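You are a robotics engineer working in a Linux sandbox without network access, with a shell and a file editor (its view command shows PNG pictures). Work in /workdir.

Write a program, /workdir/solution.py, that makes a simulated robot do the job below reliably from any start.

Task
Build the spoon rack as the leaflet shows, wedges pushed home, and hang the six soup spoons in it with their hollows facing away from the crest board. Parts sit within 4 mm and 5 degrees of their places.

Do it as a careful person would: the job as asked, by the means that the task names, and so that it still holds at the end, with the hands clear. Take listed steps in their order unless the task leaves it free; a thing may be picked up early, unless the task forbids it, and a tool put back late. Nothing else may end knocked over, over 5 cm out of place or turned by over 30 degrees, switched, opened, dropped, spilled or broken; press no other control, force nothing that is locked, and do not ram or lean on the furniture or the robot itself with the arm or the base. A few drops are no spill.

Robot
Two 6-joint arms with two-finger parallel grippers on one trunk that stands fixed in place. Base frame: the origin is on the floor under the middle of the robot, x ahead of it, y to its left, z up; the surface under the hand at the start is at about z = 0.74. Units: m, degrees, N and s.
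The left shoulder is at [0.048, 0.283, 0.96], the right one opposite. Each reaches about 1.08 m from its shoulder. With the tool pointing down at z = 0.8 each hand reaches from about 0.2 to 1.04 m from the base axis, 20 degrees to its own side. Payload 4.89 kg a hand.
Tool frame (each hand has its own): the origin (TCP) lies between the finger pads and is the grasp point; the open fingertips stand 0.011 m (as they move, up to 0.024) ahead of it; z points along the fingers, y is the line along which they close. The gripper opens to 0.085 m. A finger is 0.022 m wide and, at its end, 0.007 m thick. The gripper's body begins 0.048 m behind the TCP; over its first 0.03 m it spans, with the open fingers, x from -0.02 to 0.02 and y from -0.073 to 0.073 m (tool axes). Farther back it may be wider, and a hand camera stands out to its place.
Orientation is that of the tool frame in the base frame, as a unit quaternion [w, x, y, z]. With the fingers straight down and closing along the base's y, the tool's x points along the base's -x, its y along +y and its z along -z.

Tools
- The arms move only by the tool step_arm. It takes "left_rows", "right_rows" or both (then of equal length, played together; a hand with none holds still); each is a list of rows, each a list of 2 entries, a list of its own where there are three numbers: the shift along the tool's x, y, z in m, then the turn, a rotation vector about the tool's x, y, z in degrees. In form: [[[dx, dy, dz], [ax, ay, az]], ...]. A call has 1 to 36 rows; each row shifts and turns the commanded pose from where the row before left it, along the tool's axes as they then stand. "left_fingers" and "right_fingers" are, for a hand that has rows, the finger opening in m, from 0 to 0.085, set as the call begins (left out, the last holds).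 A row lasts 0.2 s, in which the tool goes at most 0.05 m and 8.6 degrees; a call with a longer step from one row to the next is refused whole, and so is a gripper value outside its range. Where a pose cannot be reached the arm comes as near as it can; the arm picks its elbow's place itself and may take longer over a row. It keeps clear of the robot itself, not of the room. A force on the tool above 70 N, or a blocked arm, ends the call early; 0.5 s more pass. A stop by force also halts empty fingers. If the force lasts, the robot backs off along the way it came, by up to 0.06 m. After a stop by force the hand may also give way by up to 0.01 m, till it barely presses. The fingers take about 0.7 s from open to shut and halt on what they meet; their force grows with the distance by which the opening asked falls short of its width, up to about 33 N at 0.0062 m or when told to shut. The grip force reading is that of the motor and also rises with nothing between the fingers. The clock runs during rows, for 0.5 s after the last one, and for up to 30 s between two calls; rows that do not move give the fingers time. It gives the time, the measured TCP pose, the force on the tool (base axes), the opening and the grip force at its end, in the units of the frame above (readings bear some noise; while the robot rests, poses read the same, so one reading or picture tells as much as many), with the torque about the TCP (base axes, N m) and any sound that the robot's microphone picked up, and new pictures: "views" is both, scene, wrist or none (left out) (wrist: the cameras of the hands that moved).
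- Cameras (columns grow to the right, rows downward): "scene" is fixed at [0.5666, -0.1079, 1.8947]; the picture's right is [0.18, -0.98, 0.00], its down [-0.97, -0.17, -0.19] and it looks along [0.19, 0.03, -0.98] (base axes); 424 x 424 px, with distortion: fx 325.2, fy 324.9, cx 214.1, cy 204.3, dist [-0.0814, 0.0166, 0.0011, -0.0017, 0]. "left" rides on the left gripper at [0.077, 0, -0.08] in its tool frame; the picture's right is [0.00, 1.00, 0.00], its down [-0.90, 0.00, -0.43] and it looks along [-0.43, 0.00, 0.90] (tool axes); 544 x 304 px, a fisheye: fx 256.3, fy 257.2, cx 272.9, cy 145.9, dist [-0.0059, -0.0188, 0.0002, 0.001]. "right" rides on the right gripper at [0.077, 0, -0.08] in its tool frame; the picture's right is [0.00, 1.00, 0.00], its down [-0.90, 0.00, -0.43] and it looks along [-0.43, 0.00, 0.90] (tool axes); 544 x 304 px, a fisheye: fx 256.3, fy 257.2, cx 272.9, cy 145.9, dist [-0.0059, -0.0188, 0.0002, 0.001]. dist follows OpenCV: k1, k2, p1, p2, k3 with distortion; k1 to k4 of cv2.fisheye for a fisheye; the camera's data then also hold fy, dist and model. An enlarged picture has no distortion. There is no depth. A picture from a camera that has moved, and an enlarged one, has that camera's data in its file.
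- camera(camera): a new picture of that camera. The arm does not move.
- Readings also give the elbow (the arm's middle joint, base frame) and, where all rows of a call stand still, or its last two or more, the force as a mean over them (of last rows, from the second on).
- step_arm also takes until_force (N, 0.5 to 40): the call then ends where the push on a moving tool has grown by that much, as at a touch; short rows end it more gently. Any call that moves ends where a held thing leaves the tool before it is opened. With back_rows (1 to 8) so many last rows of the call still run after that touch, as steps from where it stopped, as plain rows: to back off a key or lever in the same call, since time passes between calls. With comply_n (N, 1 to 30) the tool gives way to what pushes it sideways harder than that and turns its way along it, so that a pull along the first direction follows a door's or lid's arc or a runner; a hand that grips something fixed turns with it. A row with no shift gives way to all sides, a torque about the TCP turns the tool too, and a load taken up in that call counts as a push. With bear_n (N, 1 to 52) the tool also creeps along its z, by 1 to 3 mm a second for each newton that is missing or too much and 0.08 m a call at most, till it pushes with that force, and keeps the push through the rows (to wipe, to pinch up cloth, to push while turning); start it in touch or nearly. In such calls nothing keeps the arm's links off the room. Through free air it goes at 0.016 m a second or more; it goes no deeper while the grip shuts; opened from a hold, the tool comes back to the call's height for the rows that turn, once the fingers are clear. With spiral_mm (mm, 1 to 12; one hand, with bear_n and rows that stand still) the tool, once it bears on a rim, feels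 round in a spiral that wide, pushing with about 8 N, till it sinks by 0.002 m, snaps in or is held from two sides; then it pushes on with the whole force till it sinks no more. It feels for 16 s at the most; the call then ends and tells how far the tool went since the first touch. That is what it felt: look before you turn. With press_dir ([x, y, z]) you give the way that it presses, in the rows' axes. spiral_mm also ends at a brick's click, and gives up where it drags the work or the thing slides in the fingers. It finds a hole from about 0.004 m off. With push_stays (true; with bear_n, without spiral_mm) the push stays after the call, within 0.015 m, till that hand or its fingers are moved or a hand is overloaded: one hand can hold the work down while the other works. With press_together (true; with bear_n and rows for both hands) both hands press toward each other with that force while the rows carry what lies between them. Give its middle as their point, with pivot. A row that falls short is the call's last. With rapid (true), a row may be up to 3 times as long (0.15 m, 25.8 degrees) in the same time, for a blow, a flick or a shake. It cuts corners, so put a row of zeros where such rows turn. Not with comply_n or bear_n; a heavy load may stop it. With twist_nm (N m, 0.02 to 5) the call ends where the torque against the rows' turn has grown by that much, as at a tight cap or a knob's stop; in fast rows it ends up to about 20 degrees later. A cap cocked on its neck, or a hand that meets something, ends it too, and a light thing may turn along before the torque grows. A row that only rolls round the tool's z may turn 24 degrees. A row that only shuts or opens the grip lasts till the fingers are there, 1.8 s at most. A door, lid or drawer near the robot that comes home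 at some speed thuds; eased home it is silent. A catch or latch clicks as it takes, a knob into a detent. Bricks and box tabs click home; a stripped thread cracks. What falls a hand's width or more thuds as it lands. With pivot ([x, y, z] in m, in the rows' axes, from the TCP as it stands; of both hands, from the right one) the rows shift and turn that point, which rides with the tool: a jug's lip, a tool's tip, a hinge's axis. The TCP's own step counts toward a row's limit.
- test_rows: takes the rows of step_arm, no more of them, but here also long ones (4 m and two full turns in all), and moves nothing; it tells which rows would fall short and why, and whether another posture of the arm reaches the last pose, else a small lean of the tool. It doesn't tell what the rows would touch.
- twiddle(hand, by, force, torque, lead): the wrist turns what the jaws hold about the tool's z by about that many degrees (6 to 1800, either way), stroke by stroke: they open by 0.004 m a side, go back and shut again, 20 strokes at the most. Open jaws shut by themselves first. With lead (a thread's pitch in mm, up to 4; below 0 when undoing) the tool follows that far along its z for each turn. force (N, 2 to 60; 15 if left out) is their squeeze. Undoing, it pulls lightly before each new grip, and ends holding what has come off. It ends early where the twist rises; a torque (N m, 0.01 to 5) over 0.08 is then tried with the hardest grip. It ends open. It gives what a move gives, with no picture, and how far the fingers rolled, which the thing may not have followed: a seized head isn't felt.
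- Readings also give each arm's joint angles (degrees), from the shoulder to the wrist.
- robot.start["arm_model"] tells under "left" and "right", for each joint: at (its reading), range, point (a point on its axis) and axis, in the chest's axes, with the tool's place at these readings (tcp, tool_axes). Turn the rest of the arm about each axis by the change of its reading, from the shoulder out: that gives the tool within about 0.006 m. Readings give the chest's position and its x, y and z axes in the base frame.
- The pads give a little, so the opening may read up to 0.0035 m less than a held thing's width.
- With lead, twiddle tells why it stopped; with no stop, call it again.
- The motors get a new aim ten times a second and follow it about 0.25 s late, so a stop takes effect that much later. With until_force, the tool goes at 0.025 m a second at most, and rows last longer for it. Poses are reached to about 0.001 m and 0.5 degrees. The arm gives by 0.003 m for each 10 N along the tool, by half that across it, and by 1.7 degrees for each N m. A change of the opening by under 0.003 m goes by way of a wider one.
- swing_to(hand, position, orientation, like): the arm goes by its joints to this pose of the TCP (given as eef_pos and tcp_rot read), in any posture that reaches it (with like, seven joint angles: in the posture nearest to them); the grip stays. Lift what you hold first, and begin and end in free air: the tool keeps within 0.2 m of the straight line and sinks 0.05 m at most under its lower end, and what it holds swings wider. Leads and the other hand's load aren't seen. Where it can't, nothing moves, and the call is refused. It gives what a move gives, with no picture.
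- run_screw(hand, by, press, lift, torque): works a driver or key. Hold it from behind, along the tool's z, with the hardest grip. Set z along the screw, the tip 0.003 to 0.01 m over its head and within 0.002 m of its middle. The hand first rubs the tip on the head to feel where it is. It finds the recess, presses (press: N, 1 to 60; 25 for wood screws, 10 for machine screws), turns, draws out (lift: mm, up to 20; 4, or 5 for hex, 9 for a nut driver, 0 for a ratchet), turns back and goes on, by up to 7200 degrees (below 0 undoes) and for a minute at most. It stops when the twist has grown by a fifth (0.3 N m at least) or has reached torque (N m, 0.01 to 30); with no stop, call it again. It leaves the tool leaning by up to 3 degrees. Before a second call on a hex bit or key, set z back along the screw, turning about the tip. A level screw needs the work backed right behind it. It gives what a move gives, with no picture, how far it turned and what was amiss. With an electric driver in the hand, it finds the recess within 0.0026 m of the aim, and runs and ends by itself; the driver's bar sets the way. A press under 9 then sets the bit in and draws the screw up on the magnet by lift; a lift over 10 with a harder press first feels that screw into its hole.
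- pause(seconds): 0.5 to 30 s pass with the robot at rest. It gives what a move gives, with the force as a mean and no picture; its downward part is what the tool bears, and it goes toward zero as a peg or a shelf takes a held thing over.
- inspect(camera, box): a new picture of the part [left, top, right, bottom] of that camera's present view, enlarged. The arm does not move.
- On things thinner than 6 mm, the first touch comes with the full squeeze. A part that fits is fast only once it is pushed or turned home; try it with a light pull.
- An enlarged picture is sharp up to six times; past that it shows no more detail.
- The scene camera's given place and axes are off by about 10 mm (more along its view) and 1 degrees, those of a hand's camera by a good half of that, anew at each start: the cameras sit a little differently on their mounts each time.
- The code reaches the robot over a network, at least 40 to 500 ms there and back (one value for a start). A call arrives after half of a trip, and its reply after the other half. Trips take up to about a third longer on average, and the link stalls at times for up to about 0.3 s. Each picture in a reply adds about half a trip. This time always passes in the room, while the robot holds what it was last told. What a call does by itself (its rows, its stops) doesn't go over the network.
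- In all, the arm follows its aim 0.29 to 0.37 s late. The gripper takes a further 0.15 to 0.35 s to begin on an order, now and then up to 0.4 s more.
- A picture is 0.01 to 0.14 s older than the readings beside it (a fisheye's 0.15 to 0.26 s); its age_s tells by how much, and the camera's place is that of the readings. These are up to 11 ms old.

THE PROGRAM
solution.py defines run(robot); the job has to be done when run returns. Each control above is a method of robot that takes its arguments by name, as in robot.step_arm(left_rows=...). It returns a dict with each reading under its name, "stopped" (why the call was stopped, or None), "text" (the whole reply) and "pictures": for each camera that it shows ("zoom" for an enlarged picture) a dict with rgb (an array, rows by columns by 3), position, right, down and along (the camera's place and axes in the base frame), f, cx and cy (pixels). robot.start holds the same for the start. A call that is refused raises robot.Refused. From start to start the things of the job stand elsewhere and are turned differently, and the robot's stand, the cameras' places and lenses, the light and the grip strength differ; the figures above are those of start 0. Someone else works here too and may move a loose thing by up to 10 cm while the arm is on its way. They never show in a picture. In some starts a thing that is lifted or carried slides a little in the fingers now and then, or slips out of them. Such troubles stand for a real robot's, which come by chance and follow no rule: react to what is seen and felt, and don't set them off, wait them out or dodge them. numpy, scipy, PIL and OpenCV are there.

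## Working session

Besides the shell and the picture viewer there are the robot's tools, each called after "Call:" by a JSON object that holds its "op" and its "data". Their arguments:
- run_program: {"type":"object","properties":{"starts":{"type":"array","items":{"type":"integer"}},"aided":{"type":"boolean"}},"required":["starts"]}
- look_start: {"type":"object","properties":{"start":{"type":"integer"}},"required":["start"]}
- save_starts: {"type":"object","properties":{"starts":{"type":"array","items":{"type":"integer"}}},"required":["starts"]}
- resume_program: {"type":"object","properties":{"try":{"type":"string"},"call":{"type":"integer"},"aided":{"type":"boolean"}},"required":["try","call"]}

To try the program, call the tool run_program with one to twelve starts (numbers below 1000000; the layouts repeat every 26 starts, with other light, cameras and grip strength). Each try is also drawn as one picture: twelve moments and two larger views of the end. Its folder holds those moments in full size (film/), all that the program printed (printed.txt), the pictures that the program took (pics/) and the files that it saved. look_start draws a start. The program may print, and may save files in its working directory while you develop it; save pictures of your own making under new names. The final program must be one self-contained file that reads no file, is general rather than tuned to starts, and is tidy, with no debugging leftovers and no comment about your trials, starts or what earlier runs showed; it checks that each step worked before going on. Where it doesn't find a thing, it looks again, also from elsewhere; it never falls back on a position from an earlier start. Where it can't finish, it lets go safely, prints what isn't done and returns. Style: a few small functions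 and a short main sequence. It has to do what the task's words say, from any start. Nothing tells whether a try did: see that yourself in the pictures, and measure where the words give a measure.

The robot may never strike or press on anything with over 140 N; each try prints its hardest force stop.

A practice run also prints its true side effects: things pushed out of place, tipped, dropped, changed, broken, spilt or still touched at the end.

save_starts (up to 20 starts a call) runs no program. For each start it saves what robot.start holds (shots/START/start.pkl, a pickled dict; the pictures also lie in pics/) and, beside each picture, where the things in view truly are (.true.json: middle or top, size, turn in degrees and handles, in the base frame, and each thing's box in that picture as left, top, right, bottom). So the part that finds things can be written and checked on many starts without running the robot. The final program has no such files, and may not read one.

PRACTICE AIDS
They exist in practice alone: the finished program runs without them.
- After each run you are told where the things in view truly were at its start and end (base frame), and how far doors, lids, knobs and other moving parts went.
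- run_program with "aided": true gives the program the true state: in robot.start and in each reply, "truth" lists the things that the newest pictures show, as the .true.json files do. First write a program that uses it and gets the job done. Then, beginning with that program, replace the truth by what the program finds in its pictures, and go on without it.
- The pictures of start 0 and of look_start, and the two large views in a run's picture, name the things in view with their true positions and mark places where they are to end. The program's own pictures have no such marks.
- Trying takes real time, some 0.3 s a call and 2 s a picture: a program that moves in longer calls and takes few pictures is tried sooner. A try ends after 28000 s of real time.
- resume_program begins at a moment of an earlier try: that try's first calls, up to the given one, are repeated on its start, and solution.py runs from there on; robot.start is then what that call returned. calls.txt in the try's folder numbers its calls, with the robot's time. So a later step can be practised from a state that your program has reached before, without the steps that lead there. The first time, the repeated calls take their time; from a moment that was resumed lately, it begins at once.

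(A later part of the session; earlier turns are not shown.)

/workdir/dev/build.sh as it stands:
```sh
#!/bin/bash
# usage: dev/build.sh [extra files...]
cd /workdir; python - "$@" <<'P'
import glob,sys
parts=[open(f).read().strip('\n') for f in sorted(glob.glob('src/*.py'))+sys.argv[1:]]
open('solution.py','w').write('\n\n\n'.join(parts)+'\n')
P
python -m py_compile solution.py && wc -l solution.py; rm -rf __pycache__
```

```bash
cd /workdir && cat src/10_geometry.py src/20_shapes.py
```

```text
"""Builds the spoon rack and hangs the six spoons in it.

Lengths are in mm and angles in degrees; a pose is a 4 x 4 matrix. The rack's frame lies in the middle of
the foot's top, with x along the foot, y towards the crest board and z up.
"""
import functools
import itertools

import cv2
import numpy as np
from numpy.linalg import inv, norm
from scipy import ndimage, optimize, spatial
from scipy.sparse import csgraph
from scipy.spatial.transform import Rotation

X, Y, Z = np.eye(3)
BENCH = 740


class Trouble(Exception):
    """A step did not work."""


# ---------------------------------------------------------------- poses

def pose(x=0, y=0, z=0, rx=0, ry=0, rz=0):
    """The pose with this origin and rotation vector."""
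    result = np.eye(4)
    result[:3, :3] = Rotation.from_rotvec([rx, ry, rz], degrees=True).as_matrix()
    result[:3, 3] = x, y, z
    return result


def frame(origin, y, z):
    """The pose with this origin and z axis whose y axis is nearest to y."""
    z = unit(z)
    x = unit(np.cross(y, z))
    result = np.eye(4)
    result[:3] = np.column_stack([x, np.cross(z, x), z, origin])
    return result


def numbers(transform):
    """The six numbers that pose() makes this transform from."""
    return np.r_[transform[:3, 3], Rotation.from_matrix(transform[:3, :3]).as_rotvec(degrees=True)]


def unit(vector):
    return vector / np.maximum(norm(vector, axis=-1, keepdims=True), 1e-9)


def heading(angle):
    return np.array([np.cos(np.radians(angle)), np.sin(np.radians(angle)), 0])


def carry(transform, points):
    return np.asarray(points) @ transform[:3, :3].T + transform[:3, 3]


def shifted(transform, shift):
    result = transform.copy()
    result[..., :3, 3] += shift
    return result


def apart(first, second):
    """Distance and angle between two poses."""
    step = numbers(inv(first) @ second)
    return norm(step[:3]), norm(step[3:])


def remoteness(first, second, weight=1):
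    """How far poses lie apart, with a degree counted as 2 mm and their distance by this weight."""
    return norm((first - second)[..., :3, :] * (81, 81, 81, weight), axis=(-2, -1))


def between(first, second, step, turn=7.5):
    """Poses along the straight way from first to second, the first left out."""
    whole = numbers(inv(first) @ second)
    count = int(max(norm(whole[:3]) / step, norm(whole[3:]) / turn) + 1 - 1e-6) or 1
    return [first @ pose(*whole * (i + 1) / count) for i in range(count)]


def passing(points, target):
    """For each two points, how near the straight way between them comes to the target."""
    products = (points - target) @ (points - target).T
    squares = np.diag(products)[:, None]
    towards, length = squares - products, squares + squares.T - 2 * products + 1e-6
    share = np.clip(towards / length, 0, 1)
    return np.sqrt(np.maximum(squares - 2 * share * towards + share ** 2 * length, 0))


def levelled(transform):
    """The pose rolled about its x axis till its y axis is level."""
    across = np.cross(Z, transform[:3, 0])
    return frame(transform[:3, 3], across, np.cross(transform[:3, 0], across))


def roll(transform):
    """The angle by which the pose is rolled about its x axis."""
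    return numbers(inv(levelled(transform)) @ transform)[3]


def flat(transform, height):
    """The pose laid level at this height over the bench."""
    return pose(*transform[:2, 3], BENCH + height, rz=yaw(transform))


def tilt(transform):
    return np.degrees(np.arccos(np.clip(transform[2, 2], -1, 1)))


def yaw(transform):
    return np.degrees(np.arctan2(transform[1, 0], transform[0, 0]))


# ---------------------------------------------------------------- the parts

class Field:
    """Signed distance to a region of a plane that is given as a raster."""

    def __init__(self, inside, corner, cell):
        self.corner, self.cell = np.asarray(corner, float), cell
        outer, inner = (cv2.distanceTransform(m.astype(np.uint8), cv2.DIST_L2, 0) for m in (~inside, inside))
        self.values = np.float16(np.minimum(np.where(inside, 0.5 - inner, outer - 0.5) * cell, 2000))

    def __call__(self, points):
        x, y = ((points[..., axis] - self.corner[axis]) / self.cell for axis in (0, 1))
        row, column = (np.clip(index, 0, size - 1) for index, size in zip((y, x), self.values.shape))
        return self.values[np.int32(row + 0.5), np.int32(column + 0.5)] + np.hypot(x - column, y - row) * self.cell


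def extruded(flat, across):
    """Distance to a solid, from the distances to its outline and to its faces."""
    return np.hypot(np.maximum(flat, 0), np.maximum(across, 0)) + np.minimum(np.maximum(flat, across), 0)


BOWL_SECTION = np.array([(1, 6), (0, 5), (4, -1), (10.5, -6)])
HANDLE_SECTION = np.array([(2, 3), (0, 0.8), (0.4, -4), (2.2, -6)])


class Shape:
    """A board cut to outlines (counterclockwise) with holes; plane places the outlines in the part's frame.

    A spoon has a bowl of some radius, and a rounded section.
    """

    def __init__(self, name, material, outlines, thick, holes=(), plane=pose(), bowl=0, two_ended=False):
        self.name, self.material, self.thick, self.plane, self.bowl = name, material, thick, plane, bowl
        self.turns = [pose(), pose(rz=180)] if two_ended else [pose()]
        outlines = np.array(outlines, float)
        loops = [*outlines] + [np.array(hole, float)[::-1] for hole in holes]
        self.low, self.high = np.r_[outlines.min((0, 1)), -thick / 2], np.r_[outlines.max((0, 1)), thick / 2]
        self.centre, self.radius = carry(plane, (self.low + self.high) / 2), norm(self.high - self.low) / 2
        corner = self.low[:2] - 40
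        inside = np.zeros(np.rint((self.high[:2] + 40 - corner) * 4).astype(int)[::-1], np.uint8)
        cv2.fillPoly(inside, [np.rint((loop - corner) * 64).astype(np.int32) for loop in loops], 1, shift=4)
        self.field = Field(inside > 0, corner, 0.25)
        edges = np.array([edge for loop in loops for edge in self.edges(loop)]) @ plane[:3, :3].T
        self.points, self.tangents, self.faces = edges[:, 0] + plane[:3, 3], edges[:, 1], edges[:, 2:]
        rim = np.array([np.r_[a + (b - a) * t, z] for loop in outlines for a, b in zip(loop, np.roll(loop, -1, 0))
                        for t in np.arange(0, 1, 8 / max(norm(b - a), 1e-6)) for z in (-thick / 2, thick / 2)])
        self.balls = np.c_[carry(plane, rim), np.zeros(len(rim))]

    def section(self, x):
        """The corners of the section at the outline, from the top down: how far in each lies, and how high."""
        if not self.bowl:
            return np.array([(0, self.thick / 2), (0, -self.thick / 2)])
        share = np.interp(x / self.bowl, (0.5, 1.6), (0, 1))
        return (1 - share) * BOWL_SECTION + share * HANDLE_SECTION

    def edges(self, loop):
        """Samples of the edges of a loop: point, tangent and the normals of the two faces that meet there."""
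        loop = np.c_[loop, np.zeros(len(loop))]
        for before, a, b in zip(np.roll(loop, 1, 0), loop, np.roll(loop, -1, 0)):
            along, last, count = unit(b - a), unit(a - before), int(norm(b - a) / 2.5 + (0.8 if self.bowl else -0.3))
            out = np.cross(along, Z)
            for point in a + np.outer(np.arange(count) + 0.5, b - a) / max(count, 1):
                corners = point + self.section(point[0]) @ [-out, Z]
                faces = [Z, *unit(np.cross(np.diff(corners, axis=0), along)), -Z]
                yield from zip(corners, itertools.repeat(along), faces, faces[1:])
            if along @ last < 0.8 and not self.bowl:
                for t in np.linspace(-0.3, 0.3, max(3, int(self.thick / 8))):
                    yield a + Z * self.thick * t, Z, np.cross(last, Z), out


class Thing:
    """A shape at a pose.

    seat is its place in the rack once it is there, and origin the pose it was last taken from. awry tells that it has
    to be laid down and gripped anew before it can go in the rack, relays how often that was done.
    """

    def __init__(self, shape, where):
        self.shape, self.pose, self.origin, self.seat, self.awry, self.relays = shape, where, where, None, False, 0

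    @property
    def centre(self):
        return carry(self.pose, self.shape.centre)

    def distance(self, points):
        local = carry(inv(self.pose @ self.shape.plane), points)
        return extruded(self.shape.field(local), abs(local[..., 2]) - self.shape.thick / 2)

    def hides(self, points, eye):
        """Which points lie behind this thing as seen from the eye."""
        sight, middle = points - eye, self.centre - eye
        hidden = (middle ** 2).sum(-1) - (sight * middle).sum(-1) ** 2 / (sight ** 2).sum(-1) < self.shape.radius ** 2
        back = inv(self.pose @ self.shape.plane)
        start, ray = carry(back, points[hidden]), 1e-9 - sight[hidden] @ back[:3, :3].T
        bounds = np.stack([self.shape.low - start, self.shape.high - start]) / ray
        enter, leave = np.maximum(bounds.min(0).max(1), 0), np.minimum(bounds.max(0).min(1), 1)
        inside = (leave - enter) * norm(ray, axis=1) > 0.5
        steps = np.linspace(enter[inside], leave[inside], 24)[..., None]
        inside[inside] = self.shape.field(start[inside] + steps * ray[inside]).min(0) < -0.4
        hidden[hidden] = inside
        return hidden


def box(width, height, x=0, y=0, corner=0):
    """Outline of a rectangle with rounded corners."""
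    arcs = [(q, a) for q in range(4) for a in ((0, 30, 60, 90) if corner else (45,))]
    return [np.sign(heading(90 * q + 45)[:2]) * (width / 2 - corner, height / 2 - corner)
            + corner * heading(90 * q + a)[:2] + (x, y) for q, a in arcs]


def mirrored(half):
    """Outline from its upper half, which runs from right to left."""
    return list(half) + [(x, -y) for x, y in half[::-1] if y]


def spoon_outline(radius, stem):
    """Outline with the bowl's middle at the origin and the handle along x."""
    return [mirrored(stem + [tuple(heading(a)[:2] * (radius + 1.5 * (a > 90), radius)) for a in range(70, 180, 10)]
                     + [(-radius - 1.5, 0)])]


def tenon(y, z):
    return [(y + 13, z), (y + 13, z + 32.5), (y + 10.5, z + 35), (y - 10.5, z + 35), (y - 13, z + 32.5), (y - 13, z)]


SPAN, LOW_Y, HIGH_Y, CREST_Y = 100, -40, 14.5, 56
FOOT = Shape("foot", "oak", [box(250, 148, corner=7)], 22, [box(10.6, 80.8, x) for x in (-SPAN, SPAN)],
             pose(z=-11), two_ended=True)
SIDE = Shape("side", "oak",
             [[(-66, 0), (-40, 0), (-40, -18.5), (-38.5, -20), (38.5, -20), (40, -18.5), (40, 0), (70, 0), (70, 190),
               (62.5, 190), (60.5, 188), (60.5, 165), (51.5, 165), (51.5, 188), (49.5, 190), (42.3, 190), (42.3, 138),
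               *tenon(HIGH_Y, 138), (-15.5, 138), (-15.5, 88), *tenon(LOW_Y, 88), (-66, 88)]],
             10, [box(12, 13.5, LOW_Y, 106.3), box(12, 13.5, HIGH_Y, 156.3)], frame((0, 0, 0), Z, X))
SHELF = Shape("shelf", "oak", [box(270, 44, corner=4)], 12,
              [box(11.5, 27.3, x) for x in (-SPAN, SPAN)] + [box(20.3, 14.1, x) for x in (-55, 0, 55)], two_ended=True)
WEDGE = Shape("wedge", "walnut", [mirrored([(24, 3.9), (-24, 7)])], 12)
CREST = Shape("crest board", "oak",
              [[(-125, 0), (-108, 0), (-105.8, 2.5), (-105.8, 15), (-94.2, 15), (-94.2, 2.5), (-92, 0), (92, 0),
                (94.2, 2.5), (94.2, 15), (105.8, 15), (105.8, 2.5), (108, 0), (125, 0)]
               + [(x, 88 - 23 * (x / 125) ** 2) for x in np.linspace(125, -125, 21)]],
              8, plane=frame((0, 0, 0), Z, -Y), two_ended=True)
LONG_SPOON = Shape("long ash spoon", "ash",
                   spoon_outline(23, [(146.5, 0), (146, 5), (143.5, 7.3), (139, 8), (115, 7.5), (75, 6), (48, 4.9),
                                      (41, 5.2), (35, 6.8), (30, 9.8), (23, 14.8), (15, 19.3)]), 12, bowl=23)
SHORT_SPOON = Shape("short cherry spoon", "cherry",
                    spoon_outline(20.5, [(102.2, 0), (101.7, 4.6), (99.5, 6.8), (95, 7.4), (75, 6.9), (50, 5.4),
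                                         (37, 4.7), (31, 5.3), (27, 7.3), (23, 10.5), (19, 14), (13, 17.5)]),
                    12, bowl=20.5)
STAND = Shape("stand", "oak", [box(220, 120)], 27, plane=pose(z=-13.5), two_ended=True)
RESTS = {Shape("spoon rest", "walnut", [box(210, gauge + 12)], 6, [box(186, gauge - 12)], two_ended=True):
         Shape("rest's rails", "walnut", [box(220, 14, 0, y) for y in (-gauge / 2, gauge / 2)], 14) for gauge in (79, 109.5)}
LEAFLET = Shape("leaflet", "paper", [[(-7, 0), (230, 0), (155, 249)]], 425, plane=frame((0, 0, 0), Z, -Y))
LEAFLET_HEM = Shape("leaflet's hem", "paper", [box(14, 425)], 1, two_ended=True)
FOOTPRINTS = {shape: Shape("footprint", "oak", [box(*size)], 1, two_ended=True)
              for shape, size in ((SIDE, (12, 130)), (CREST, (250, 10)))}
SMALL = (WEDGE, LONG_SPOON, SHORT_SPOON)
# For a part that may come to lie overturned, seen from its usual pose on the bench: the pose it then has, and one in
# which to let it go so that it falls into the usual one.
OVERTURNED = {WEDGE: (pose(z=-0.55, rx=90) @ pose(rz=-3.7), pose(z=7, rx=25)),
              **dict.fromkeys(SMALL[1:], (pose(z=0.5, rx=180) @ pose(ry=-1.7), pose(x=-10, z=17, ry=-58)))}
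GROUPS = {STAND: [(STAND, pose()), (SIDE, pose()), (SIDE, pose(x=80)), (CREST, pose(x=-80, z=-20, rz=90))],
          LEAFLET_HEM: [(LEAFLET, pose())], **{base: [(base, pose()), (RESTS[base], pose(z=4))] for base in RESTS},
          FOOTPRINTS[SIDE]: [(SIDE, pose(z=19.5))], FOOTPRINTS[CREST]: [(CREST, pose(z=-0.5))]}


def attitudes(shape, where, height=0):
    """The poses in which a part can lie at this place and heading, on a level surface so high over the bench."""
    usual = flat(where, height + shape.thick / 2)
    return [usual] + [usual @ lying for lying in OVERTURNED.get(shape, ())[:1]]


def laid(shape, where, height=0):
    """The nearest of those poses."""
    return min(attitudes(shape, where, height), key=lambda attitude: remoteness(attitude, where))
```

```bash
cd /workdir
rm -rf tmp/src021; cp -r src tmp/src021; dev/build.sh dev/debug.py
```

```text
2048 solution.py
```

Call:
{"op": "run_program", "data": {"starts": [68,70,74,77,79,65,67,81,78,80,83,61], "aided": true}}

```text
start 68: the program ran to its end; ended at 1473 s after 634 calls; force stops 0; side effects: none; picture: runs/021_start68/film.png
truly, at the start (base frame, m): rack foot middle [0.596, 0.615, 0.751], turned -34.0 degrees; rack side middle [0.452, 0.763, 0.852], turned -50.0 degrees; rack side middle [0.4, 0.825, 0.852], turned -50.0 degrees; rack shelf middle [0.453, 0.432, 0.76], turned -51.0 degrees; wedge middle [0.291, 0.971, 0.746], turned 101.0 degrees; wedge middle [0.293, 0.613, 0.746], turned -51.0 degrees; rack shelf middle [0.511, 0.486, 0.76], turned -47.0 degrees; wedge middle [0.319, 0.714, 0.746], turned 44.0 degrees; wedge middle [0.124, 0.866, 0.746], turned 21.0 degrees; crest board middle [0.348, 0.885, 0.791], turned 40.0 degrees; short cherry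 soup spoon middle [0.813, 0.45, 0.76], turned 46.0 degrees; short cherry soup spoon middle [0.87, 0.396, 0.76], turned 46.0 degrees; short cherry soup spoon middle [0.919, 0.309, 0.76], turned -9.0 degrees; long ash soup spoon middle [0.659, 0.358, 0.76], turned 46.0 degrees; long ash soup spoon middle [0.715, 0.303, 0.76], turned 46.0 degrees; long ash soup spoon middle [0.828, 0.162, 0.746], turned -123.0 degrees
truly, at the end (base frame, m): rack foot middle [0.595, 0.615, 0.751], turned -34.0 degrees; rack side middle [0.679, 0.561, 0.847], turned -34.0 degrees; rack side middle [0.513, 0.672, 0.847], turned -34.0 degrees; rack shelf middle [0.603, 0.627, 0.906], turned -34.0 degrees; wedge middle [0.49, 0.637, 0.868], turned 146.0 degrees; wedge middle [0.521, 0.682, 0.918], turned 146.0 degrees; rack shelf middle [0.573, 0.581, 0.856], turned -34.0 degrees; wedge middle [0.656, 0.526, 0.868], turned -34.0 degrees; wedge middle [0.685, 0.572, 0.918], turned -34.0 degrees; crest board middle [0.626, 0.662, 0.956], turned -34.0 degrees; short cherry soup spoon middle [0.619, 0.551, 0.861], turned 66.0 degrees; short cherry soup spoon middle [0.572, 0.581, 0.861], turned 54.0 degrees; short cherry soup spoon middle [0.527, 0.612, 0.861], turned 57.0 degrees; long ash soup spoon middle [0.557, 0.655, 0.907], turned 55.0 degrees; long ash soup spoon middle [0.648, 0.594, 0.907], turned 71.0 degrees; long ash soup spoon middle [0.603, 0.625, 0.906], turned 172.0 degrees
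the rack is built and the spoons hang in it

start 70: the program ran to its end; ended at 1704 s after 689 calls; force stops 0; side effects: none; picture: runs/021_start70/film.png
truly, at the start (base frame, m): rack foot middle [0.843, -0.088, 0.751], turned -94.0 degrees; rack side middle [0.836, 0.178, 0.852], turned -92.0 degrees; rack side middle [0.839, 0.258, 0.852], turned -92.0 degrees; rack shelf middle [0.616, 0.001, 0.758], turned 94.0 degrees; wedge middle [0.745, 0.122, 0.746], turned 102.0 degrees; wedge middle [0.726, 0.292, 0.746], turned 132.0 degrees; rack shelf middle [0.698, -0.1, 0.76], turned -88.0 degrees; wedge middle [0.715, 0.195, 0.746], turned 14.0 degrees; wedge middle [1.003, 0.102, 0.746], turned 41.0 degrees; crest board middle [0.84, 0.338, 0.791], turned -2.0 degrees; short cherry soup spoon middle [0.889, -0.264, 0.76], turned 1.0 degrees; short cherry soup spoon middle [0.906, -0.365, 0.76], turned 6.0 degrees; short cherry soup spoon middle [0.914, -0.443, 0.76], turned 6.0 degrees; long ash soup spoon middle [0.702, -0.293, 0.76], turned 2.0 degrees; long ash soup spoon middle [0.704, -0.371, 0.76], turned 2.0 degrees; long ash soup spoon middle [0.82, -0.539, 0.746], turned -12.0 degrees
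truly, at the end (base frame, m): rack foot middle [0.82, -0.107, 0.751], turned -82.0 degrees; rack side middle [0.835, -0.206, 0.847], turned -82.0 degrees; rack side middle [0.808, -0.008, 0.847], turned -82.0 degrees; rack shelf middle [0.834, -0.105, 0.906], turned 98.0 degrees; wedge middle [0.793, -0.211, 0.869], turned -82.0 degrees; wedge middle [0.847, -0.204, 0.918], turned -82.0 degrees; rack shelf middle [0.78, -0.113, 0.856], turned -82.0 degrees; wedge middle [0.767, -0.014, 0.869], turned 98.0 degrees; wedge middle [0.82, -0.007, 0.918], turned 98.0 degrees; crest board middle [0.876, -0.1, 0.956], turned -82.0 degrees; short cherry soup spoon middle [0.786, -0.167, 0.86], turned -6.0 degrees; short cherry soup spoon middle [0.778, -0.113, 0.86], turned 26.0 degrees; short cherry soup spoon middle [0.771, -0.059, 0.861], turned 22.0 degrees; long ash soup spoon middle [0.839, -0.16, 0.906], turned -133.0 degrees; long ash soup spoon middle [0.827, -0.051, 0.906], turned 99.0 degrees; long ash soup spoon middle [0.832, -0.105, 0.906], turned 40.0 degrees
the rack is built and the spoons hang in it

start 74: the program ran to its end; ended at 1710 s after 685 calls; force stops 0; side effects: none; picture: runs/021_start74/film.png
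truly, at the start (base frame, m): rack foot middle [0.943, -0.005, 0.751], turned -3.0 degrees; rack side middle [0.862, 0.146, 0.852], turned -121.0 degrees; rack side middle [0.903, 0.215, 0.852], turned -121.0 degrees; rack shelf middle [0.644, -0.074, 0.76], turned -90.0 degrees; wedge middle [0.723, 0.196, 0.746], turned 91.0 degrees; wedge middle [0.63, 0.116, 0.746], turned 5.0 degrees; rack shelf middle [0.736, 0.015, 0.759], turned -85.0 degrees; wedge middle [0.605, 0.057, 0.746], turned 72.0 degrees; wedge middle [0.764, 0.381, 0.746], turned -28.0 degrees; crest board middle [0.942, 0.285, 0.791], turned -31.0 degrees; short cherry soup spoon middle [0.889, -0.312, 0.76], turned 0.0 degrees; short cherry soup spoon middle [0.888, -0.186, 0.746], turned -10.0 degrees; short cherry soup spoon middle [0.899, -0.418, 0.76], turned -27.0 degrees; long ash soup spoon middle [0.699, -0.294, 0.757], turned 4.0 degrees; long ash soup spoon middle [0.717, -0.412, 0.76], turned -4.0 degrees; long ash soup spoon middle [0.716, -0.549, 0.751], turned 121.0 degrees
truly, at the end (base frame, m): rack foot middle [0.861, -0.054, 0.751], turned 98.0 degrees; rack side middle [0.877, -0.153, 0.847], turned -82.0 degrees; rack side middle [0.848, 0.045, 0.847], turned -82.0 degrees; rack shelf middle [0.874, -0.052, 0.906], turned -81.0 degrees; wedge middle [0.807, 0.038, 0.868], turned 98.0 degrees; wedge middle [0.86, 0.046, 0.918], turned 98.0 degrees; rack shelf middle [0.821, -0.06, 0.856], turned -82.0 degrees; wedge middle [0.836, -0.158, 0.868], turned -82.0 degrees; wedge middle [0.889, -0.15, 0.918], turned -82.0 degrees; crest board middle [0.916, -0.046, 0.956], turned -82.0 degrees; short cherry soup spoon middle [0.813, -0.006, 0.86], turned 16.0 degrees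; short cherry soup spoon middle [0.829, -0.114, 0.86], turned 10.0 degrees; short cherry soup spoon middle [0.82, -0.06, 0.861], turned 8.0 degrees; long ash soup spoon middle [0.883, -0.107, 0.906], turned 75.0 degrees; long ash soup spoon middle [0.864, 0.002, 0.906], turned 35.0 degrees; long ash soup spoon middle [0.873, -0.052, 0.906], turned 162.0 degrees
the rack is built and the spoons hang in it

start 77: the program ran to its end; ended at 1740 s after 650 calls; force stops 0; side effects: none; picture: runs/021_start77/film.png
truly, at the start (base frame, m): rack foot middle [0.875, -0.021, 0.751], turned 90.0 degrees; rack side middle [0.912, 0.179, 0.852], turned -76.0 degrees; rack side middle [0.892, 0.257, 0.852], turned -76.0 degrees; rack shelf middle [0.648, -0.01, 0.76], turned -97.0 degrees; wedge middle [0.647, 0.116, 0.746], turned -53.0 degrees; wedge middle [0.747, 0.154, 0.746], turned -161.0 degrees; rack shelf middle [0.723, -0.019, 0.76], turned -97.0 degrees; wedge middle [0.751, 0.225, 0.746], turned -52.0 degrees; wedge middle [0.64, 0.188, 0.746], turned 140.0 degrees; crest board middle [0.871, 0.334, 0.791], turned 14.0 degrees; short cherry soup spoon middle [0.874, -0.237, 0.757], turned -65.0 degrees; short cherry soup spoon middle [0.892, -0.344, 0.76], turned -2.0 degrees; short cherry soup spoon middle [0.886, -0.477, 0.75], turned 102.0 degrees; long ash soup spoon middle [0.669, -0.221, 0.748], turned -5.0 degrees; long ash soup spoon middle [0.713, -0.346, 0.76], turned 3.0 degrees; long ash soup spoon middle [0.778, -0.474, 0.757], turned -105.0 degrees
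truly, at the end (base frame, m): rack foot middle [0.875, -0.02, 0.751], turned 90.0 degrees; rack side middle [0.876, -0.12, 0.847], turned -90.0 degrees; rack side middle [0.877, 0.08, 0.847], turned -90.0 degrees; rack shelf middle [0.888, -0.021, 0.906], turned -90.0 degrees; wedge middle [0.888, -0.12, 0.918], turned -90.0 degrees; wedge middle [0.834, -0.119, 0.868], turned -90.0 degrees; rack shelf middle [0.835, -0.02, 0.856], turned -90.0 degrees; wedge middle [0.835, 0.079, 0.868], turned 90.0 degrees; wedge middle [0.889, 0.079, 0.918], turned 90.0 degrees; crest board middle [0.931, -0.02, 0.956], turned -90.0 degrees; short cherry soup spoon middle [0.834, -0.02, 0.86], turned -10.0 degrees; short cherry soup spoon middle [0.835, 0.035, 0.861], turned 28.0 degrees; short cherry soup spoon middle [0.835, -0.075, 0.861], turned -8.0 degrees; long ash soup spoon middle [0.887, -0.021, 0.906], turned -153.0 degrees; long ash soup spoon middle [0.885, -0.076, 0.906], turned -146.0 degrees; long ash soup spoon middle [0.888, 0.034, 0.906], turned 29.0 degrees
the rack is built and the spoons hang in it

start 79: the program ran to its end; ended at 1538 s after 669 calls; force stops 0; side effects: none; picture: runs/021_start79/film.png
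truly, at the start (base frame, m): rack foot middle [0.622, 0.591, 0.751], turned -33.0 degrees; rack side middle [0.416, 0.767, 0.852], turned -39.0 degrees; rack side middle [0.353, 0.817, 0.852], turned -39.0 degrees; rack shelf middle [0.456, 0.44, 0.76], turned -43.0 degrees; wedge middle [0.348, 0.588, 0.746], turned -111.0 degrees; wedge middle [0.677, 0.856, 0.746], turned 167.0 degrees; rack shelf middle [0.508, 0.495, 0.76], turned -43.0 degrees; wedge middle [0.545, 0.934, 0.746], turned 140.0 degrees; wedge middle [0.158, 0.813, 0.746], turned 68.0 degrees; crest board middle [0.289, 0.865, 0.791], turned 51.0 degrees; short cherry soup spoon middle [0.779, 0.479, 0.76], turned 45.0 degrees; short cherry soup spoon middle [0.834, 0.424, 0.76], turned 45.0 degrees; short cherry soup spoon middle [0.92, 0.305, 0.75], turned 119.0 degrees; long ash soup spoon middle [0.666, 0.342, 0.76], turned 48.0 degrees; long ash soup spoon middle [0.724, 0.29, 0.76], turned 48.0 degrees; long ash soup spoon middle [0.838, 0.232, 0.755], turned -65.0 degrees
truly, at the end (base frame, m): rack foot middle [0.619, 0.593, 0.751], turned -33.0 degrees; rack side middle [0.704, 0.541, 0.847], turned -33.0 degrees; rack side middle [0.536, 0.649, 0.847], turned -33.0 degrees; rack shelf middle [0.626, 0.605, 0.906], turned -33.0 degrees; wedge middle [0.542, 0.659, 0.918], turned 147.0 degrees; wedge middle [0.682, 0.505, 0.868], turned -31.0 degrees; rack shelf middle [0.598, 0.56, 0.856], turned -33.0 degrees; wedge middle [0.514, 0.613, 0.868], turned 148.0 degrees; wedge middle [0.71, 0.551, 0.918], turned -33.0 degrees; crest board middle [0.649, 0.64, 0.956], turned -33.0 degrees; short cherry soup spoon middle [0.644, 0.53, 0.861], turned 66.0 degrees; short cherry soup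 spoon middle [0.551, 0.589, 0.861], turned 66.0 degrees; short cherry soup spoon middle [0.597, 0.559, 0.861], turned 65.0 degrees; long ash soup spoon middle [0.672, 0.575, 0.906], turned 141.0 degrees; long ash soup spoon middle [0.58, 0.634, 0.907], turned 68.0 degrees; long ash soup spoon middle [0.626, 0.604, 0.906], turned 158.0 degrees
the rack is built and the spoons hang in it

start 65: the program ran to its end; ended at 1409 s after 603 calls; force stops 0; side effects: none; picture: runs/021_start65/film.png
truly, at the start (base frame, m): rack foot middle [0.664, -0.565, 0.751], turned -134.0 degrees; rack side middle [0.799, -0.372, 0.852], turned -132.0 degrees; rack side middle [0.852, -0.312, 0.852], turned -132.0 degrees; rack shelf middle [0.535, -0.381, 0.76], turned 48.0 degrees; wedge middle [0.778, -0.467, 0.746], turned -46.0 degrees; wedge middle [0.947, -0.58, 0.746], turned -21.0 degrees; rack shelf middle [0.54, -0.473, 0.76], turned -136.0 degrees; wedge middle [0.974, -0.184, 0.746], turned 98.0 degrees; wedge middle [0.697, -0.329, 0.746], turned -134.0 degrees; crest board middle [0.904, -0.251, 0.791], turned -42.0 degrees; short cherry soup spoon middle [0.538, -0.749, 0.75], turned 41.0 degrees; short cherry soup spoon middle [0.423, -0.824, 0.76], turned -49.0 degrees; short cherry soup spoon middle [0.328, -0.876, 0.755], turned 39.0 degrees; long ash soup spoon middle [0.407, -0.605, 0.76], turned -43.0 degrees; long ash soup spoon middle [0.354, -0.662, 0.76], turned -43.0 degrees; long ash soup spoon middle [0.272, -0.732, 0.758], turned 156.0 degrees
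truly, at the end (base frame, m): rack foot middle [0.664, -0.565, 0.751], turned -134.0 degrees; rack side middle [0.595, -0.638, 0.847], turned -134.0 degrees; rack side middle [0.734, -0.494, 0.847], turned -134.0 degrees; rack shelf middle [0.674, -0.574, 0.906], turned 46.0 degrees; wedge middle [0.566, -0.609, 0.868], turned -136.0 degrees; wedge middle [0.742, -0.503, 0.918], turned 46.0 degrees; rack shelf middle [0.634, -0.537, 0.856], turned -134.0 degrees; wedge middle [0.605, -0.646, 0.918], turned -134.0 degrees; wedge middle [0.703, -0.466, 0.868], turned 46.0 degrees; crest board middle [0.703, -0.604, 0.956], turned 46.0 degrees; short cherry soup spoon middle [0.673, -0.497, 0.86], turned -59.0 degrees; short cherry soup spoon middle [0.596, -0.576, 0.861], turned -37.0 degrees; short cherry soup spoon middle [0.634, -0.537, 0.861], turned -40.0 degrees; long ash soup spoon middle [0.635, -0.613, 0.907], turned -51.0 degrees; long ash soup spoon middle [0.711, -0.534, 0.906], turned -34.0 degrees; long ash soup spoon middle [0.672, -0.572, 0.906], turned -116.0 degrees
the rack is built and the spoons hang in it

start 67: the program ran to its end; ended at 1787 s after 707 calls; force stops 0; side effects: none; picture: runs/021_start67/film.png
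truly, at the start (base frame, m): rack foot middle [0.9, 0.036, 0.751], turned -172.0 degrees; rack side middle [0.852, 0.2, 0.852], turned -91.0 degrees; rack side middle [0.854, 0.28, 0.852], turned -91.0 degrees; rack shelf middle [0.67, 0.137, 0.758], turned 88.0 degrees; wedge middle [0.667, 0.137, 0.746], turned 180.0 degrees; wedge middle [0.741, 0.28, 0.746], turned 126.0 degrees; rack shelf middle [0.72, -0.066, 0.76], turned -93.0 degrees; wedge middle [0.952, 0.416, 0.746], turned 104.0 degrees; wedge middle [0.657, 0.453, 0.746], turned -179.0 degrees; crest board middle [0.854, 0.36, 0.791], turned -1.0 degrees; short cherry soup spoon middle [0.848, -0.144, 0.746], turned 72.0 degrees; short cherry soup spoon middle [0.879, -0.3, 0.755], turned 127.0 degrees; short cherry soup spoon middle [0.915, -0.509, 0.746], turned 24.0 degrees; long ash soup spoon middle [0.69, -0.264, 0.76], turned 5.0 degrees; long ash soup spoon middle [0.697, -0.341, 0.76], turned 5.0 degrees; long ash soup spoon middle [0.772, -0.466, 0.746], turned -116.0 degrees
truly, at the end (base frame, m): rack foot middle [0.853, -0.004, 0.751], turned 101.0 degrees; rack side middle [0.875, -0.101, 0.847], turned -79.0 degrees; rack side middle [0.836, 0.095, 0.847], turned -79.0 degrees; rack shelf middle [0.867, -0.001, 0.906], turned 101.0 degrees; wedge middle [0.833, -0.109, 0.868], turned -79.0 degrees; wedge middle [0.886, -0.098, 0.918], turned -79.0 degrees; rack shelf middle [0.815, -0.012, 0.856], turned -79.0 degrees; wedge middle [0.795, 0.086, 0.868], turned 101.0 degrees; wedge middle [0.848, 0.097, 0.918], turned 101.0 degrees; crest board middle [0.908, 0.008, 0.956], turned -79.0 degrees; short cherry soup spoon middle [0.804, 0.042, 0.86], turned 16.0 degrees; short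 cherry soup spoon middle [0.824, -0.066, 0.861], turned 59.0 degrees; short cherry soup spoon middle [0.814, -0.012, 0.86], turned 26.0 degrees; long ash soup spoon middle [0.876, -0.055, 0.906], turned 50.0 degrees; long ash soup spoon middle [0.855, 0.052, 0.906], turned 143.0 degrees; long ash soup spoon middle [0.865, -0.001, 0.906], turned 12.0 degrees
the rack is built and the spoons hang in it

start 81: the program ran to its end; ended at 1414 s after 560 calls; force stops 0; side effects: none; picture: runs/021_start81/film.png
truly, at the start (base frame, m): rack foot middle [0.844, -0.026, 0.751], turned -89.0 degrees; rack side middle [0.813, 0.168, 0.852], turned -105.0 degrees; rack side middle [0.833, 0.245, 0.852], turned -105.0 degrees; rack shelf middle [0.627, -0.044, 0.76], turned 97.0 degrees; wedge middle [0.709, 0.423, 0.746], turned 4.0 degrees; wedge middle [1.065, 0.081, 0.746], turned 69.0 degrees; rack shelf middle [0.714, -0.052, 0.76], turned -94.0 degrees; wedge middle [0.618, 0.263, 0.746], turned -69.0 degrees; wedge middle [0.715, 0.155, 0.746], turned -82.0 degrees; crest board middle [0.851, 0.323, 0.791], turned -15.0 degrees; short cherry soup spoon middle [0.901, -0.198, 0.746], turned 9.0 degrees; short cherry soup spoon middle [0.959, -0.311, 0.746], turned -81.0 degrees; short cherry soup spoon middle [0.729, -0.325, 0.755], turned -9.0 degrees; long ash soup spoon middle [0.676, -0.232, 0.759], turned 0.0 degrees; long ash soup spoon middle [0.818, -0.506, 0.746], turned -164.0 degrees; long ash soup spoon middle [0.708, -0.418, 0.76], turned 0.0 degrees
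truly, at the end (base frame, m): rack foot middle [0.826, -0.067, 0.751], turned -93.0 degrees; rack side middle [0.823, -0.167, 0.847], turned -93.0 degrees; rack side middle [0.834, 0.032, 0.847], turned -93.0 degrees; rack shelf middle [0.841, -0.069, 0.906], turned 87.0 degrees; wedge middle [0.792, 0.033, 0.869], turned 87.0 degrees; wedge middle [0.846, 0.029, 0.918], turned 88.0 degrees; rack shelf middle [0.787, -0.065, 0.856], turned -93.0 degrees; wedge middle [0.835, -0.167, 0.918], turned -92.0 degrees; wedge middle [0.781, -0.164, 0.868], turned -91.0 degrees; crest board middle [0.962, 0.032, 0.744], turned -90.0 degrees; short cherry soup spoon middle [0.67, 0.214, 0.746], turned 63.0 degrees; short cherry soup spoon middle [0.959, -0.311, 0.746], turned -81.0 degrees; short cherry soup spoon middle [0.729, -0.325, 0.755], turned -9.0 degrees; long ash soup spoon middle [0.676, -0.232, 0.759], turned 0.0 degrees; long ash soup spoon middle [0.818, -0.506, 0.746], turned -164.0 degrees; long ash soup spoon middle [0.708, -0.418, 0.76], turned 0.0 degrees
giving up: the crest board is not where it was
not in the rack: the crest board, a long spoon, a long spoon, a long spoon, a short spoon, a short spoon, a short spoon

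start 78: the program ran to its end; ended at 1716 s after 644 calls; force stops 0; side effects: none; picture: runs/021_start78/film.png
truly, at the start (base frame, m): rack foot middle [0.9, 0.027, 0.751], turned 84.0 degrees; rack side middle [0.892, 0.226, 0.852], turned -95.0 degrees; rack side middle [0.9, 0.305, 0.852], turned -95.0 degrees; rack shelf middle [0.69, 0.043, 0.759], turned -96.0 degrees; wedge middle [0.78, 0.232, 0.746], turned -34.0 degrees; wedge middle [0.687, 0.412, 0.746], turned 174.0 degrees; rack shelf middle [0.755, -0.026, 0.76], turned -92.0 degrees; wedge middle [0.715, 0.268, 0.746], turned 50.0 degrees; wedge middle [0.78, 0.316, 0.746], turned 70.0 degrees; crest board middle [0.906, 0.385, 0.791], turned -5.0 degrees; short cherry soup spoon middle [0.908, -0.23, 0.76], turned 0.0 degrees; short cherry soup spoon middle [0.953, -0.329, 0.76], turned -80.0 degrees; short cherry soup spoon middle [0.922, -0.501, 0.746], turned 159.0 degrees; long ash soup spoon middle [0.739, -0.223, 0.76], turned -3.0 degrees; long ash soup spoon middle [0.735, -0.301, 0.76], turned -3.0 degrees; long ash soup spoon middle [0.731, -0.445, 0.75], turned 64.0 degrees
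truly, at the end (base frame, m): rack foot middle [0.879, 0.05, 0.751], turned 95.0 degrees; rack side middle [0.889, -0.049, 0.847], turned -85.0 degrees; rack side middle [0.872, 0.15, 0.847], turned -85.0 degrees; rack shelf middle [0.893, 0.051, 0.906], turned -85.0 degrees; wedge middle [0.901, -0.047, 0.918], turned -86.0 degrees; wedge middle [0.884, 0.15, 0.918], turned 95.0 degrees; rack shelf middle [0.838, 0.047, 0.856], turned -85.0 degrees; wedge middle [0.83, 0.145, 0.868], turned 94.0 degrees; wedge middle [0.847, -0.052, 0.868], turned -85.0 degrees; crest board middle [0.934, 0.054, 0.956], turned -85.0 degrees; short cherry soup spoon middle [0.833, 0.101, 0.86], turned -1.0 degrees; short cherry soup spoon middle [0.842, -0.008, 0.861], turned 17.0 degrees; short cherry soup spoon middle [0.839, 0.047, 0.86], turned 2.0 degrees; long ash soup spoon middle [0.896, -0.004, 0.906], turned 122.0 degrees; long ash soup spoon middle [0.886, 0.105, 0.906], turned 110.0 degrees; long ash soup spoon middle [0.892, 0.051, 0.906], turned 85.0 degrees
the rack is built and the spoons hang in it

start 80: the program ran to its end; ended at 1514 s after 585 calls; force stops 0; side effects: none; picture: runs/021_start80/film.png
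truly, at the start (base frame, m): rack foot middle [1.012, -0.03, 0.751], turned -178.0 degrees; rack side middle [0.895, 0.104, 0.852], turned -85.0 degrees; rack side middle [0.888, 0.184, 0.852], turned -85.0 degrees; rack shelf middle [0.681, -0.157, 0.76], turned -90.0 degrees; wedge middle [0.884, -0.176, 0.746], turned 32.0 degrees; wedge middle [0.735, 0.167, 0.746], turned 77.0 degrees; rack shelf middle [0.756, -0.157, 0.76], turned -90.0 degrees; wedge middle [0.852, 0.347, 0.746], turned 117.0 degrees; wedge middle [0.722, 0.1, 0.746], turned -18.0 degrees; crest board middle [0.879, 0.264, 0.791], turned 5.0 degrees; short cherry soup spoon middle [0.933, -0.414, 0.76], turned 180.0 degrees; short cherry soup spoon middle [0.919, -0.61, 0.746], turned -17.0 degrees; short cherry soup spoon middle [0.901, -0.51, 0.76], turned -6.0 degrees; long ash soup spoon middle [0.887, -0.205, 0.746], turned -139.0 degrees; long ash soup spoon middle [0.74, -0.436, 0.76], turned 3.0 degrees; long ash soup spoon middle [0.725, -0.574, 0.751], turned 90.0 degrees
truly, at the end (base frame, m): rack foot middle [0.88, -0.071, 0.751], turned -84.0 degrees; rack side middle [0.892, -0.171, 0.847], turned -84.0 degrees; rack side middle [0.871, 0.028, 0.847], turned -84.0 degrees; rack shelf middle [0.894, -0.07, 0.906], turned -84.0 degrees; wedge middle [0.85, -0.174, 0.868], turned -84.0 degrees; wedge middle [0.829, 0.023, 0.868], turned 96.0 degrees; rack shelf middle [0.839, -0.076, 0.856], turned -84.0 degrees; wedge middle [0.883, 0.029, 0.918], turned 96.0 degrees; wedge middle [0.904, -0.168, 0.918], turned -84.0 degrees; crest board middle [0.935, -0.066, 0.956], turned -84.0 degrees; short cherry soup spoon middle [0.834, -0.021, 0.861], turned 4.0 degrees;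 short cherry soup spoon middle [0.839, -0.076, 0.861], turned 14.0 degrees; short cherry soup spoon middle [0.844, -0.13, 0.86], turned 8.0 degrees; long ash soup spoon middle [0.888, -0.015, 0.906], turned 77.0 degrees; long ash soup spoon middle [0.899, -0.125, 0.906], turned 106.0 degrees; long ash soup spoon middle [0.894, -0.07, 0.906], turned -7.0 degrees
the rack is built and the spoons hang in it

start 83: the program ran to its end; ended at 1418 s after 524 calls; force stops 0; side effects: none; picture: runs/021_start83/film.png
truly, at the start (base frame, m): rack foot middle [0.866, -0.053, 0.751], turned 89.0 degrees; rack side middle [0.906, 0.124, 0.852], turned -91.0 degrees; rack side middle [0.907, 0.204, 0.852], turned -91.0 degrees; rack shelf middle [0.649, 0.002, 0.76], turned 99.0 degrees; wedge middle [0.697, 0.313, 0.746], turned -93.0 degrees; wedge middle [0.847, 0.464, 0.746], turned -180.0 degrees; rack shelf middle [0.741, -0.042, 0.76], turned -92.0 degrees; wedge middle [0.754, 0.168, 0.746], turned 46.0 degrees; wedge middle [0.696, 0.395, 0.746], turned 144.0 degrees; crest board middle [0.906, 0.284, 0.791], turned -1.0 degrees; short cherry soup spoon middle [0.858, -0.282, 0.758], turned -120.0 degrees; short cherry soup spoon middle [0.968, -0.407, 0.746], turned 87.0 degrees; short cherry soup spoon middle [0.841, -0.482, 0.758], turned 87.0 degrees; long ash soup spoon middle [0.694, -0.254, 0.76], turned 4.0 degrees; long ash soup spoon middle [0.699, -0.332, 0.76], turned 4.0 degrees; long ash soup spoon middle [0.675, -0.479, 0.75], turned 80.0 degrees
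truly, at the end (base frame, m): rack foot middle [0.866, -0.053, 0.751], turned 89.0 degrees; rack side middle [0.865, -0.153, 0.847], turned -91.0 degrees; rack side middle [0.871, 0.047, 0.847], turned -91.0 degrees; rack shelf middle [0.88, -0.054, 0.906], turned 88.0 degrees; wedge middle [0.823, -0.152, 0.868], turned -91.0 degrees; wedge middle [0.883, 0.045, 0.918], turned 89.0 degrees; rack shelf middle [0.826, -0.052, 0.856], turned -92.0 degrees; wedge middle [0.829, 0.047, 0.868], turned 89.0 degrees; wedge middle [0.877, -0.153, 0.918], turned -91.0 degrees; crest board middle [0.922, -0.054, 0.956], turned -91.0 degrees; short cherry soup spoon middle [0.824, -0.107, 0.861], turned -19.0 degrees; short cherry soup spoon middle [0.825, -0.052, 0.86], turned -1.0 degrees; short cherry soup spoon middle [0.828, 0.003, 0.861], turned -4.0 degrees; long ash soup spoon middle [0.877, -0.109, 0.906], turned -18.0 degrees; long ash soup spoon middle [0.882, 0.001, 0.906], turned 114.0 degrees; long ash soup spoon middle [0.878, -0.054, 0.906], turned 25.0 degrees
the rack is built and the spoons hang in it

start 61: the program ran to its end; ended at 1465 s after 543 calls; force stops 0; side effects: none; picture: runs/021_start61/film.png
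truly, at the start (base frame, m): rack foot middle [0.874, -0.081, 0.751], turned -87.0 degrees; rack side middle [0.882, 0.126, 0.852], turned -78.0 degrees; rack side middle [0.865, 0.204, 0.852], turned -78.0 degrees; rack shelf middle [0.63, -0.088, 0.76], turned -90.0 degrees; wedge middle [0.692, 0.441, 0.746], turned -40.0 degrees; wedge middle [0.889, 0.359, 0.746], turned -157.0 degrees; rack shelf middle [0.705, -0.087, 0.76], turned -90.0 degrees; wedge middle [0.681, 0.345, 0.746], turned -43.0 degrees; wedge middle [0.702, 0.081, 0.746], turned -155.0 degrees; crest board middle [0.847, 0.282, 0.791], turned 12.0 degrees; short cherry soup spoon middle [0.831, -0.483, 0.757], turned 154.0 degrees; short cherry soup spoon middle [0.911, -0.326, 0.753], turned 84.0 degrees; short cherry soup spoon middle [0.964, -0.498, 0.746], turned 100.0 degrees; long ash soup spoon middle [0.783, -0.311, 0.76], turned 0.0 degrees; long ash soup spoon middle [0.684, -0.395, 0.76], turned -3.0 degrees; long ash soup spoon middle [0.666, -0.536, 0.755], turned 121.0 degrees
truly, at the end (base frame, m): rack foot middle [0.874, -0.081, 0.751], turned -88.0 degrees; rack side middle [0.88, -0.181, 0.847], turned -88.0 degrees; rack side middle [0.871, 0.019, 0.847], turned -88.0 degrees; rack shelf middle [0.888, -0.08, 0.906], turned -88.0 degrees; wedge middle [0.829, 0.016, 0.868], turned 92.0 degrees; wedge middle [0.892, -0.179, 0.918], turned -88.0 degrees; rack shelf middle [0.833, -0.083, 0.856], turned -88.0 degrees; wedge middle [0.883, 0.019, 0.918], turned 93.0 degrees; wedge middle [0.838, -0.182, 0.868], turned -87.0 degrees; crest board middle [0.929, -0.079, 0.956], turned -88.0 degrees; short cherry soup spoon middle [0.836, -0.137, 0.861], turned -2.0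 degrees; short cherry soup spoon middle [0.833, -0.082, 0.861], turned 4.0 degrees; short cherry soup spoon middle [0.831, -0.028, 0.86], turned 5.0 degrees; long ash soup spoon middle [0.889, -0.135, 0.907], turned 20.0 degrees; long ash soup spoon middle [0.884, -0.025, 0.906], turned 122.0 degrees; long ash soup spoon middle [0.887, -0.08, 0.906], turned 0.0 degrees
the rack is built and the spoons hang in it
```

```bash
cd /workdir && python3 dev/sum.py 021 2>&1 | cut -c1-420
```

```text
61 t=1464  0:R30g+ 1:L10 2:R0 3:R20+(rev) 4:R40 5:L40 6:L0>R10 7:L20 8:L60 9:R10 10:R0++ 11:R20 12:R30 13:R16>L10 14:R16>L20 end cpu115
    we [(99.7, 0), (98.5, 0), (98.6, 0), (99.6, 0), (99.6, 0)] sp [(145, -1), (144, 1), (145, -1), (144, -4), (99, -16), (98, -7), (99, -12)]
65 t=1409 R0> 0:R0 1:R0g+ 2:R20 3:R0(rev) 4:R20 5:R10 6:R12t>R0 7:R0>R0 8:R0 9:R20 10:R10++ 11:R32b>R10 12:R20 13:R0>R10 14:R32b>R20 end cpu131
    we [(99.7, 0), (98.3, 0), (99.3, 0), (98.8, 0)] sp [(145, -8), (145, -9), (144, -5), (144, -1), (99, -15), (98, -8), (99, -13)]
67 t=1787 R20>L16> 0:L30 1:L0 2:L0 3:L20(rev) 4:R40 5:L20 6:L0>R30 7:L0 8:L40g+g+g+g+g+g+g+ 9:R10 10:R0++ 11:R0>L10 12:R10 13:L10 14:R33t>[fingers did not get hold of short ](rev) 14:R24t>L10 end cpu167
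    we [(99.3, 0), (99.4, 0), (98.6, 0), (100.1, 0)] sp [(144, -3), (144, 2), (144, -1), (99, -3), (98, -9), (98, -8)]
68 t=1473  0:L0 1:L0 2:L0 3:L0+(rev) 4:L40 5:L20 6:L0+ 7:L40 8:L0 9:L10[long slipped out of left hand](rev) 9:L10 10:L20 11:L10>L10 12:L20 13:L48tb>[fingers did not get hold of short ](rev) 13:L10>L20[short slipped out of left hand](rev) 13:L20{reach}[left arm was stopped: out of reach](rev) 13: 14:L20 end cpu183
    we [(100.3, 0), (99.4, 0), (98.7, 1), (98.8, 0)] sp [(145, -5), (145, -7), (144, 1), (99, -14), (99, -14), (99, -10)]
70 t=1704 R0>[wedge is not where it was](rev)L16> 0:R30 1:L10 2:R0 3:R0(rev) 4:R10 5:L20^ 6:L12>R0+ 7:L45t>L10 8:L40 9:R0 10:R0++ 11:R24t>[long slipped out of right hand](rev) 11:R24>L10 12:L10 13:R10 14:R10 end cpu202
    we [(99.2, 0), (99.5, 0), (99.8, 0), (99.0, 0)] sp [(144, 1), (144, 0), (144, 0), (98, -3), (99, -9), (98, -5)]
74 t=1710 R0>[short slipped out of right hand](rev)R0>R16>R16> 0:L40 1:L10g++ 2:R10 3:L30(rev) 4:R20 5:L40 6:L0>R20^ 7:L10 8:L40 9:R10 10:R10 11:R24>L10 12:R122t>[fingers did not get hold of short ](rev) 12:R10[short slipped out of right hand](rev) 12:R10 13:R10 14:R10 end cpu198
    we [(99.5, 1), (98.6, 1), (99.0, 0), (99.2, 1)] sp [(144, -1), (144, -5), (144, 0), (98, -5), (98, -9), (99, -3)]
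77 t=1739  0:L30 1:L10g++ 2:R0 3:R30(rev) 4:R40 5:L20+ 6:L0>R20 7:L33>L20 8:L60 9:R0 10:R12>L0[long has turned in fingers](rev) 10:L0 11:L0b>L10 12:R20 13:R10 14:R10>L20[short slipped out of left hand](rev) 14:L20 end cpu165
    we [(99.0, 1), (99.0, 0), (100.0, 0), (99.0, 0)] sp [(144, 1), (144, -1), (144, 0), (99, -14), (99, -8), (98, -9)]
78 t=1716 R16> 0:L20 1:L0g++ 2:L10 3:L20(rev) 4:[wedge is not where it was](rev) 4:L0>R40 5:L0>L40 6:L0>R40 7:L0>L10 8:L50 9:R0 10:R0++ 11:R10 12:R10 13:R0>L10 14:R40t>L20 end cpu153
    we [(98.8, 0), (98.9, 1), (98.5, 0), (99.2, 1)] sp [(144, 1), (144, 1), (144, -1), (99, -7), (98, -8), (98, -12)]
79 t=1538  0:L0g+ 1:L0g+ 2:L0 3:L10+(rev) 4:L40^ 5:L40[wedge slipped out of left hand](rev) 5:L40 6:L0++ 7:L0[wedge slipped out of left hand](rev) 7:[wedge is not where it was](rev) 7:L20 8:L0 9:L10 10:L10 11:L0>L10 12:L30 13:L20 14:L20 end cpu175
    we [(100.8, 0), (99.0, 0), (99.2, 0), (100.5, 0)] sp [(144, 0), (145, -8), (144, 0), (99, -17), (99, -14), (99, -9)]
80 t=1514 R40>[long has been moved](rev)R0>R20>L16>R16> 0:R30 1:L10 2:R10 3:R40(rev) 4:R20 5:L20 6:R0 7:L0>L20 8:L60 9:R0 10:L0 11:R40 12:R10 13:R40 14:R24t>R20 end cpu199
    we [(99.3, 0), (98.8, 0), (99.0, 0), (99.1, 0)] sp [(144, 0), (144, 0), (144, -2), (98, -6), (99, -17), (99, -10)]
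81 t=1414 R10>R16> 0:L30 1:L10g++++++g+++++ 2:R10 3:R0+(rev) 4:R20 5:L40 6:R0 7:L45t>L10 8:L50[crest board slipped out of left hand](rev) 8:[crest board is not where it was](rev) 8:[crest board is not where it was](rev) 8:[crest board is not where it was] end cpu175
    we [(99.2, 0), (98.1, 1), (99.4, 1), (96.9, 0)] sp []
83 t=1417  0:L30 1:L10 2:R0 3:R20(rev) 4:R40 5:L20 6:L0>R10 7:L20^ 8:L60 9:R0 10:R0 11:R30[long slipped out of right hand](rev) 11:R10 12:R10 13:R30 14:R10 end cpu128
    we [(99.7, 1), (99.3, 0), (99.8, 0), (98.3, 0)] sp [(144, -1), (144, 0), (144, -1), (99, -9), (99, -16), (98, -8)]
```

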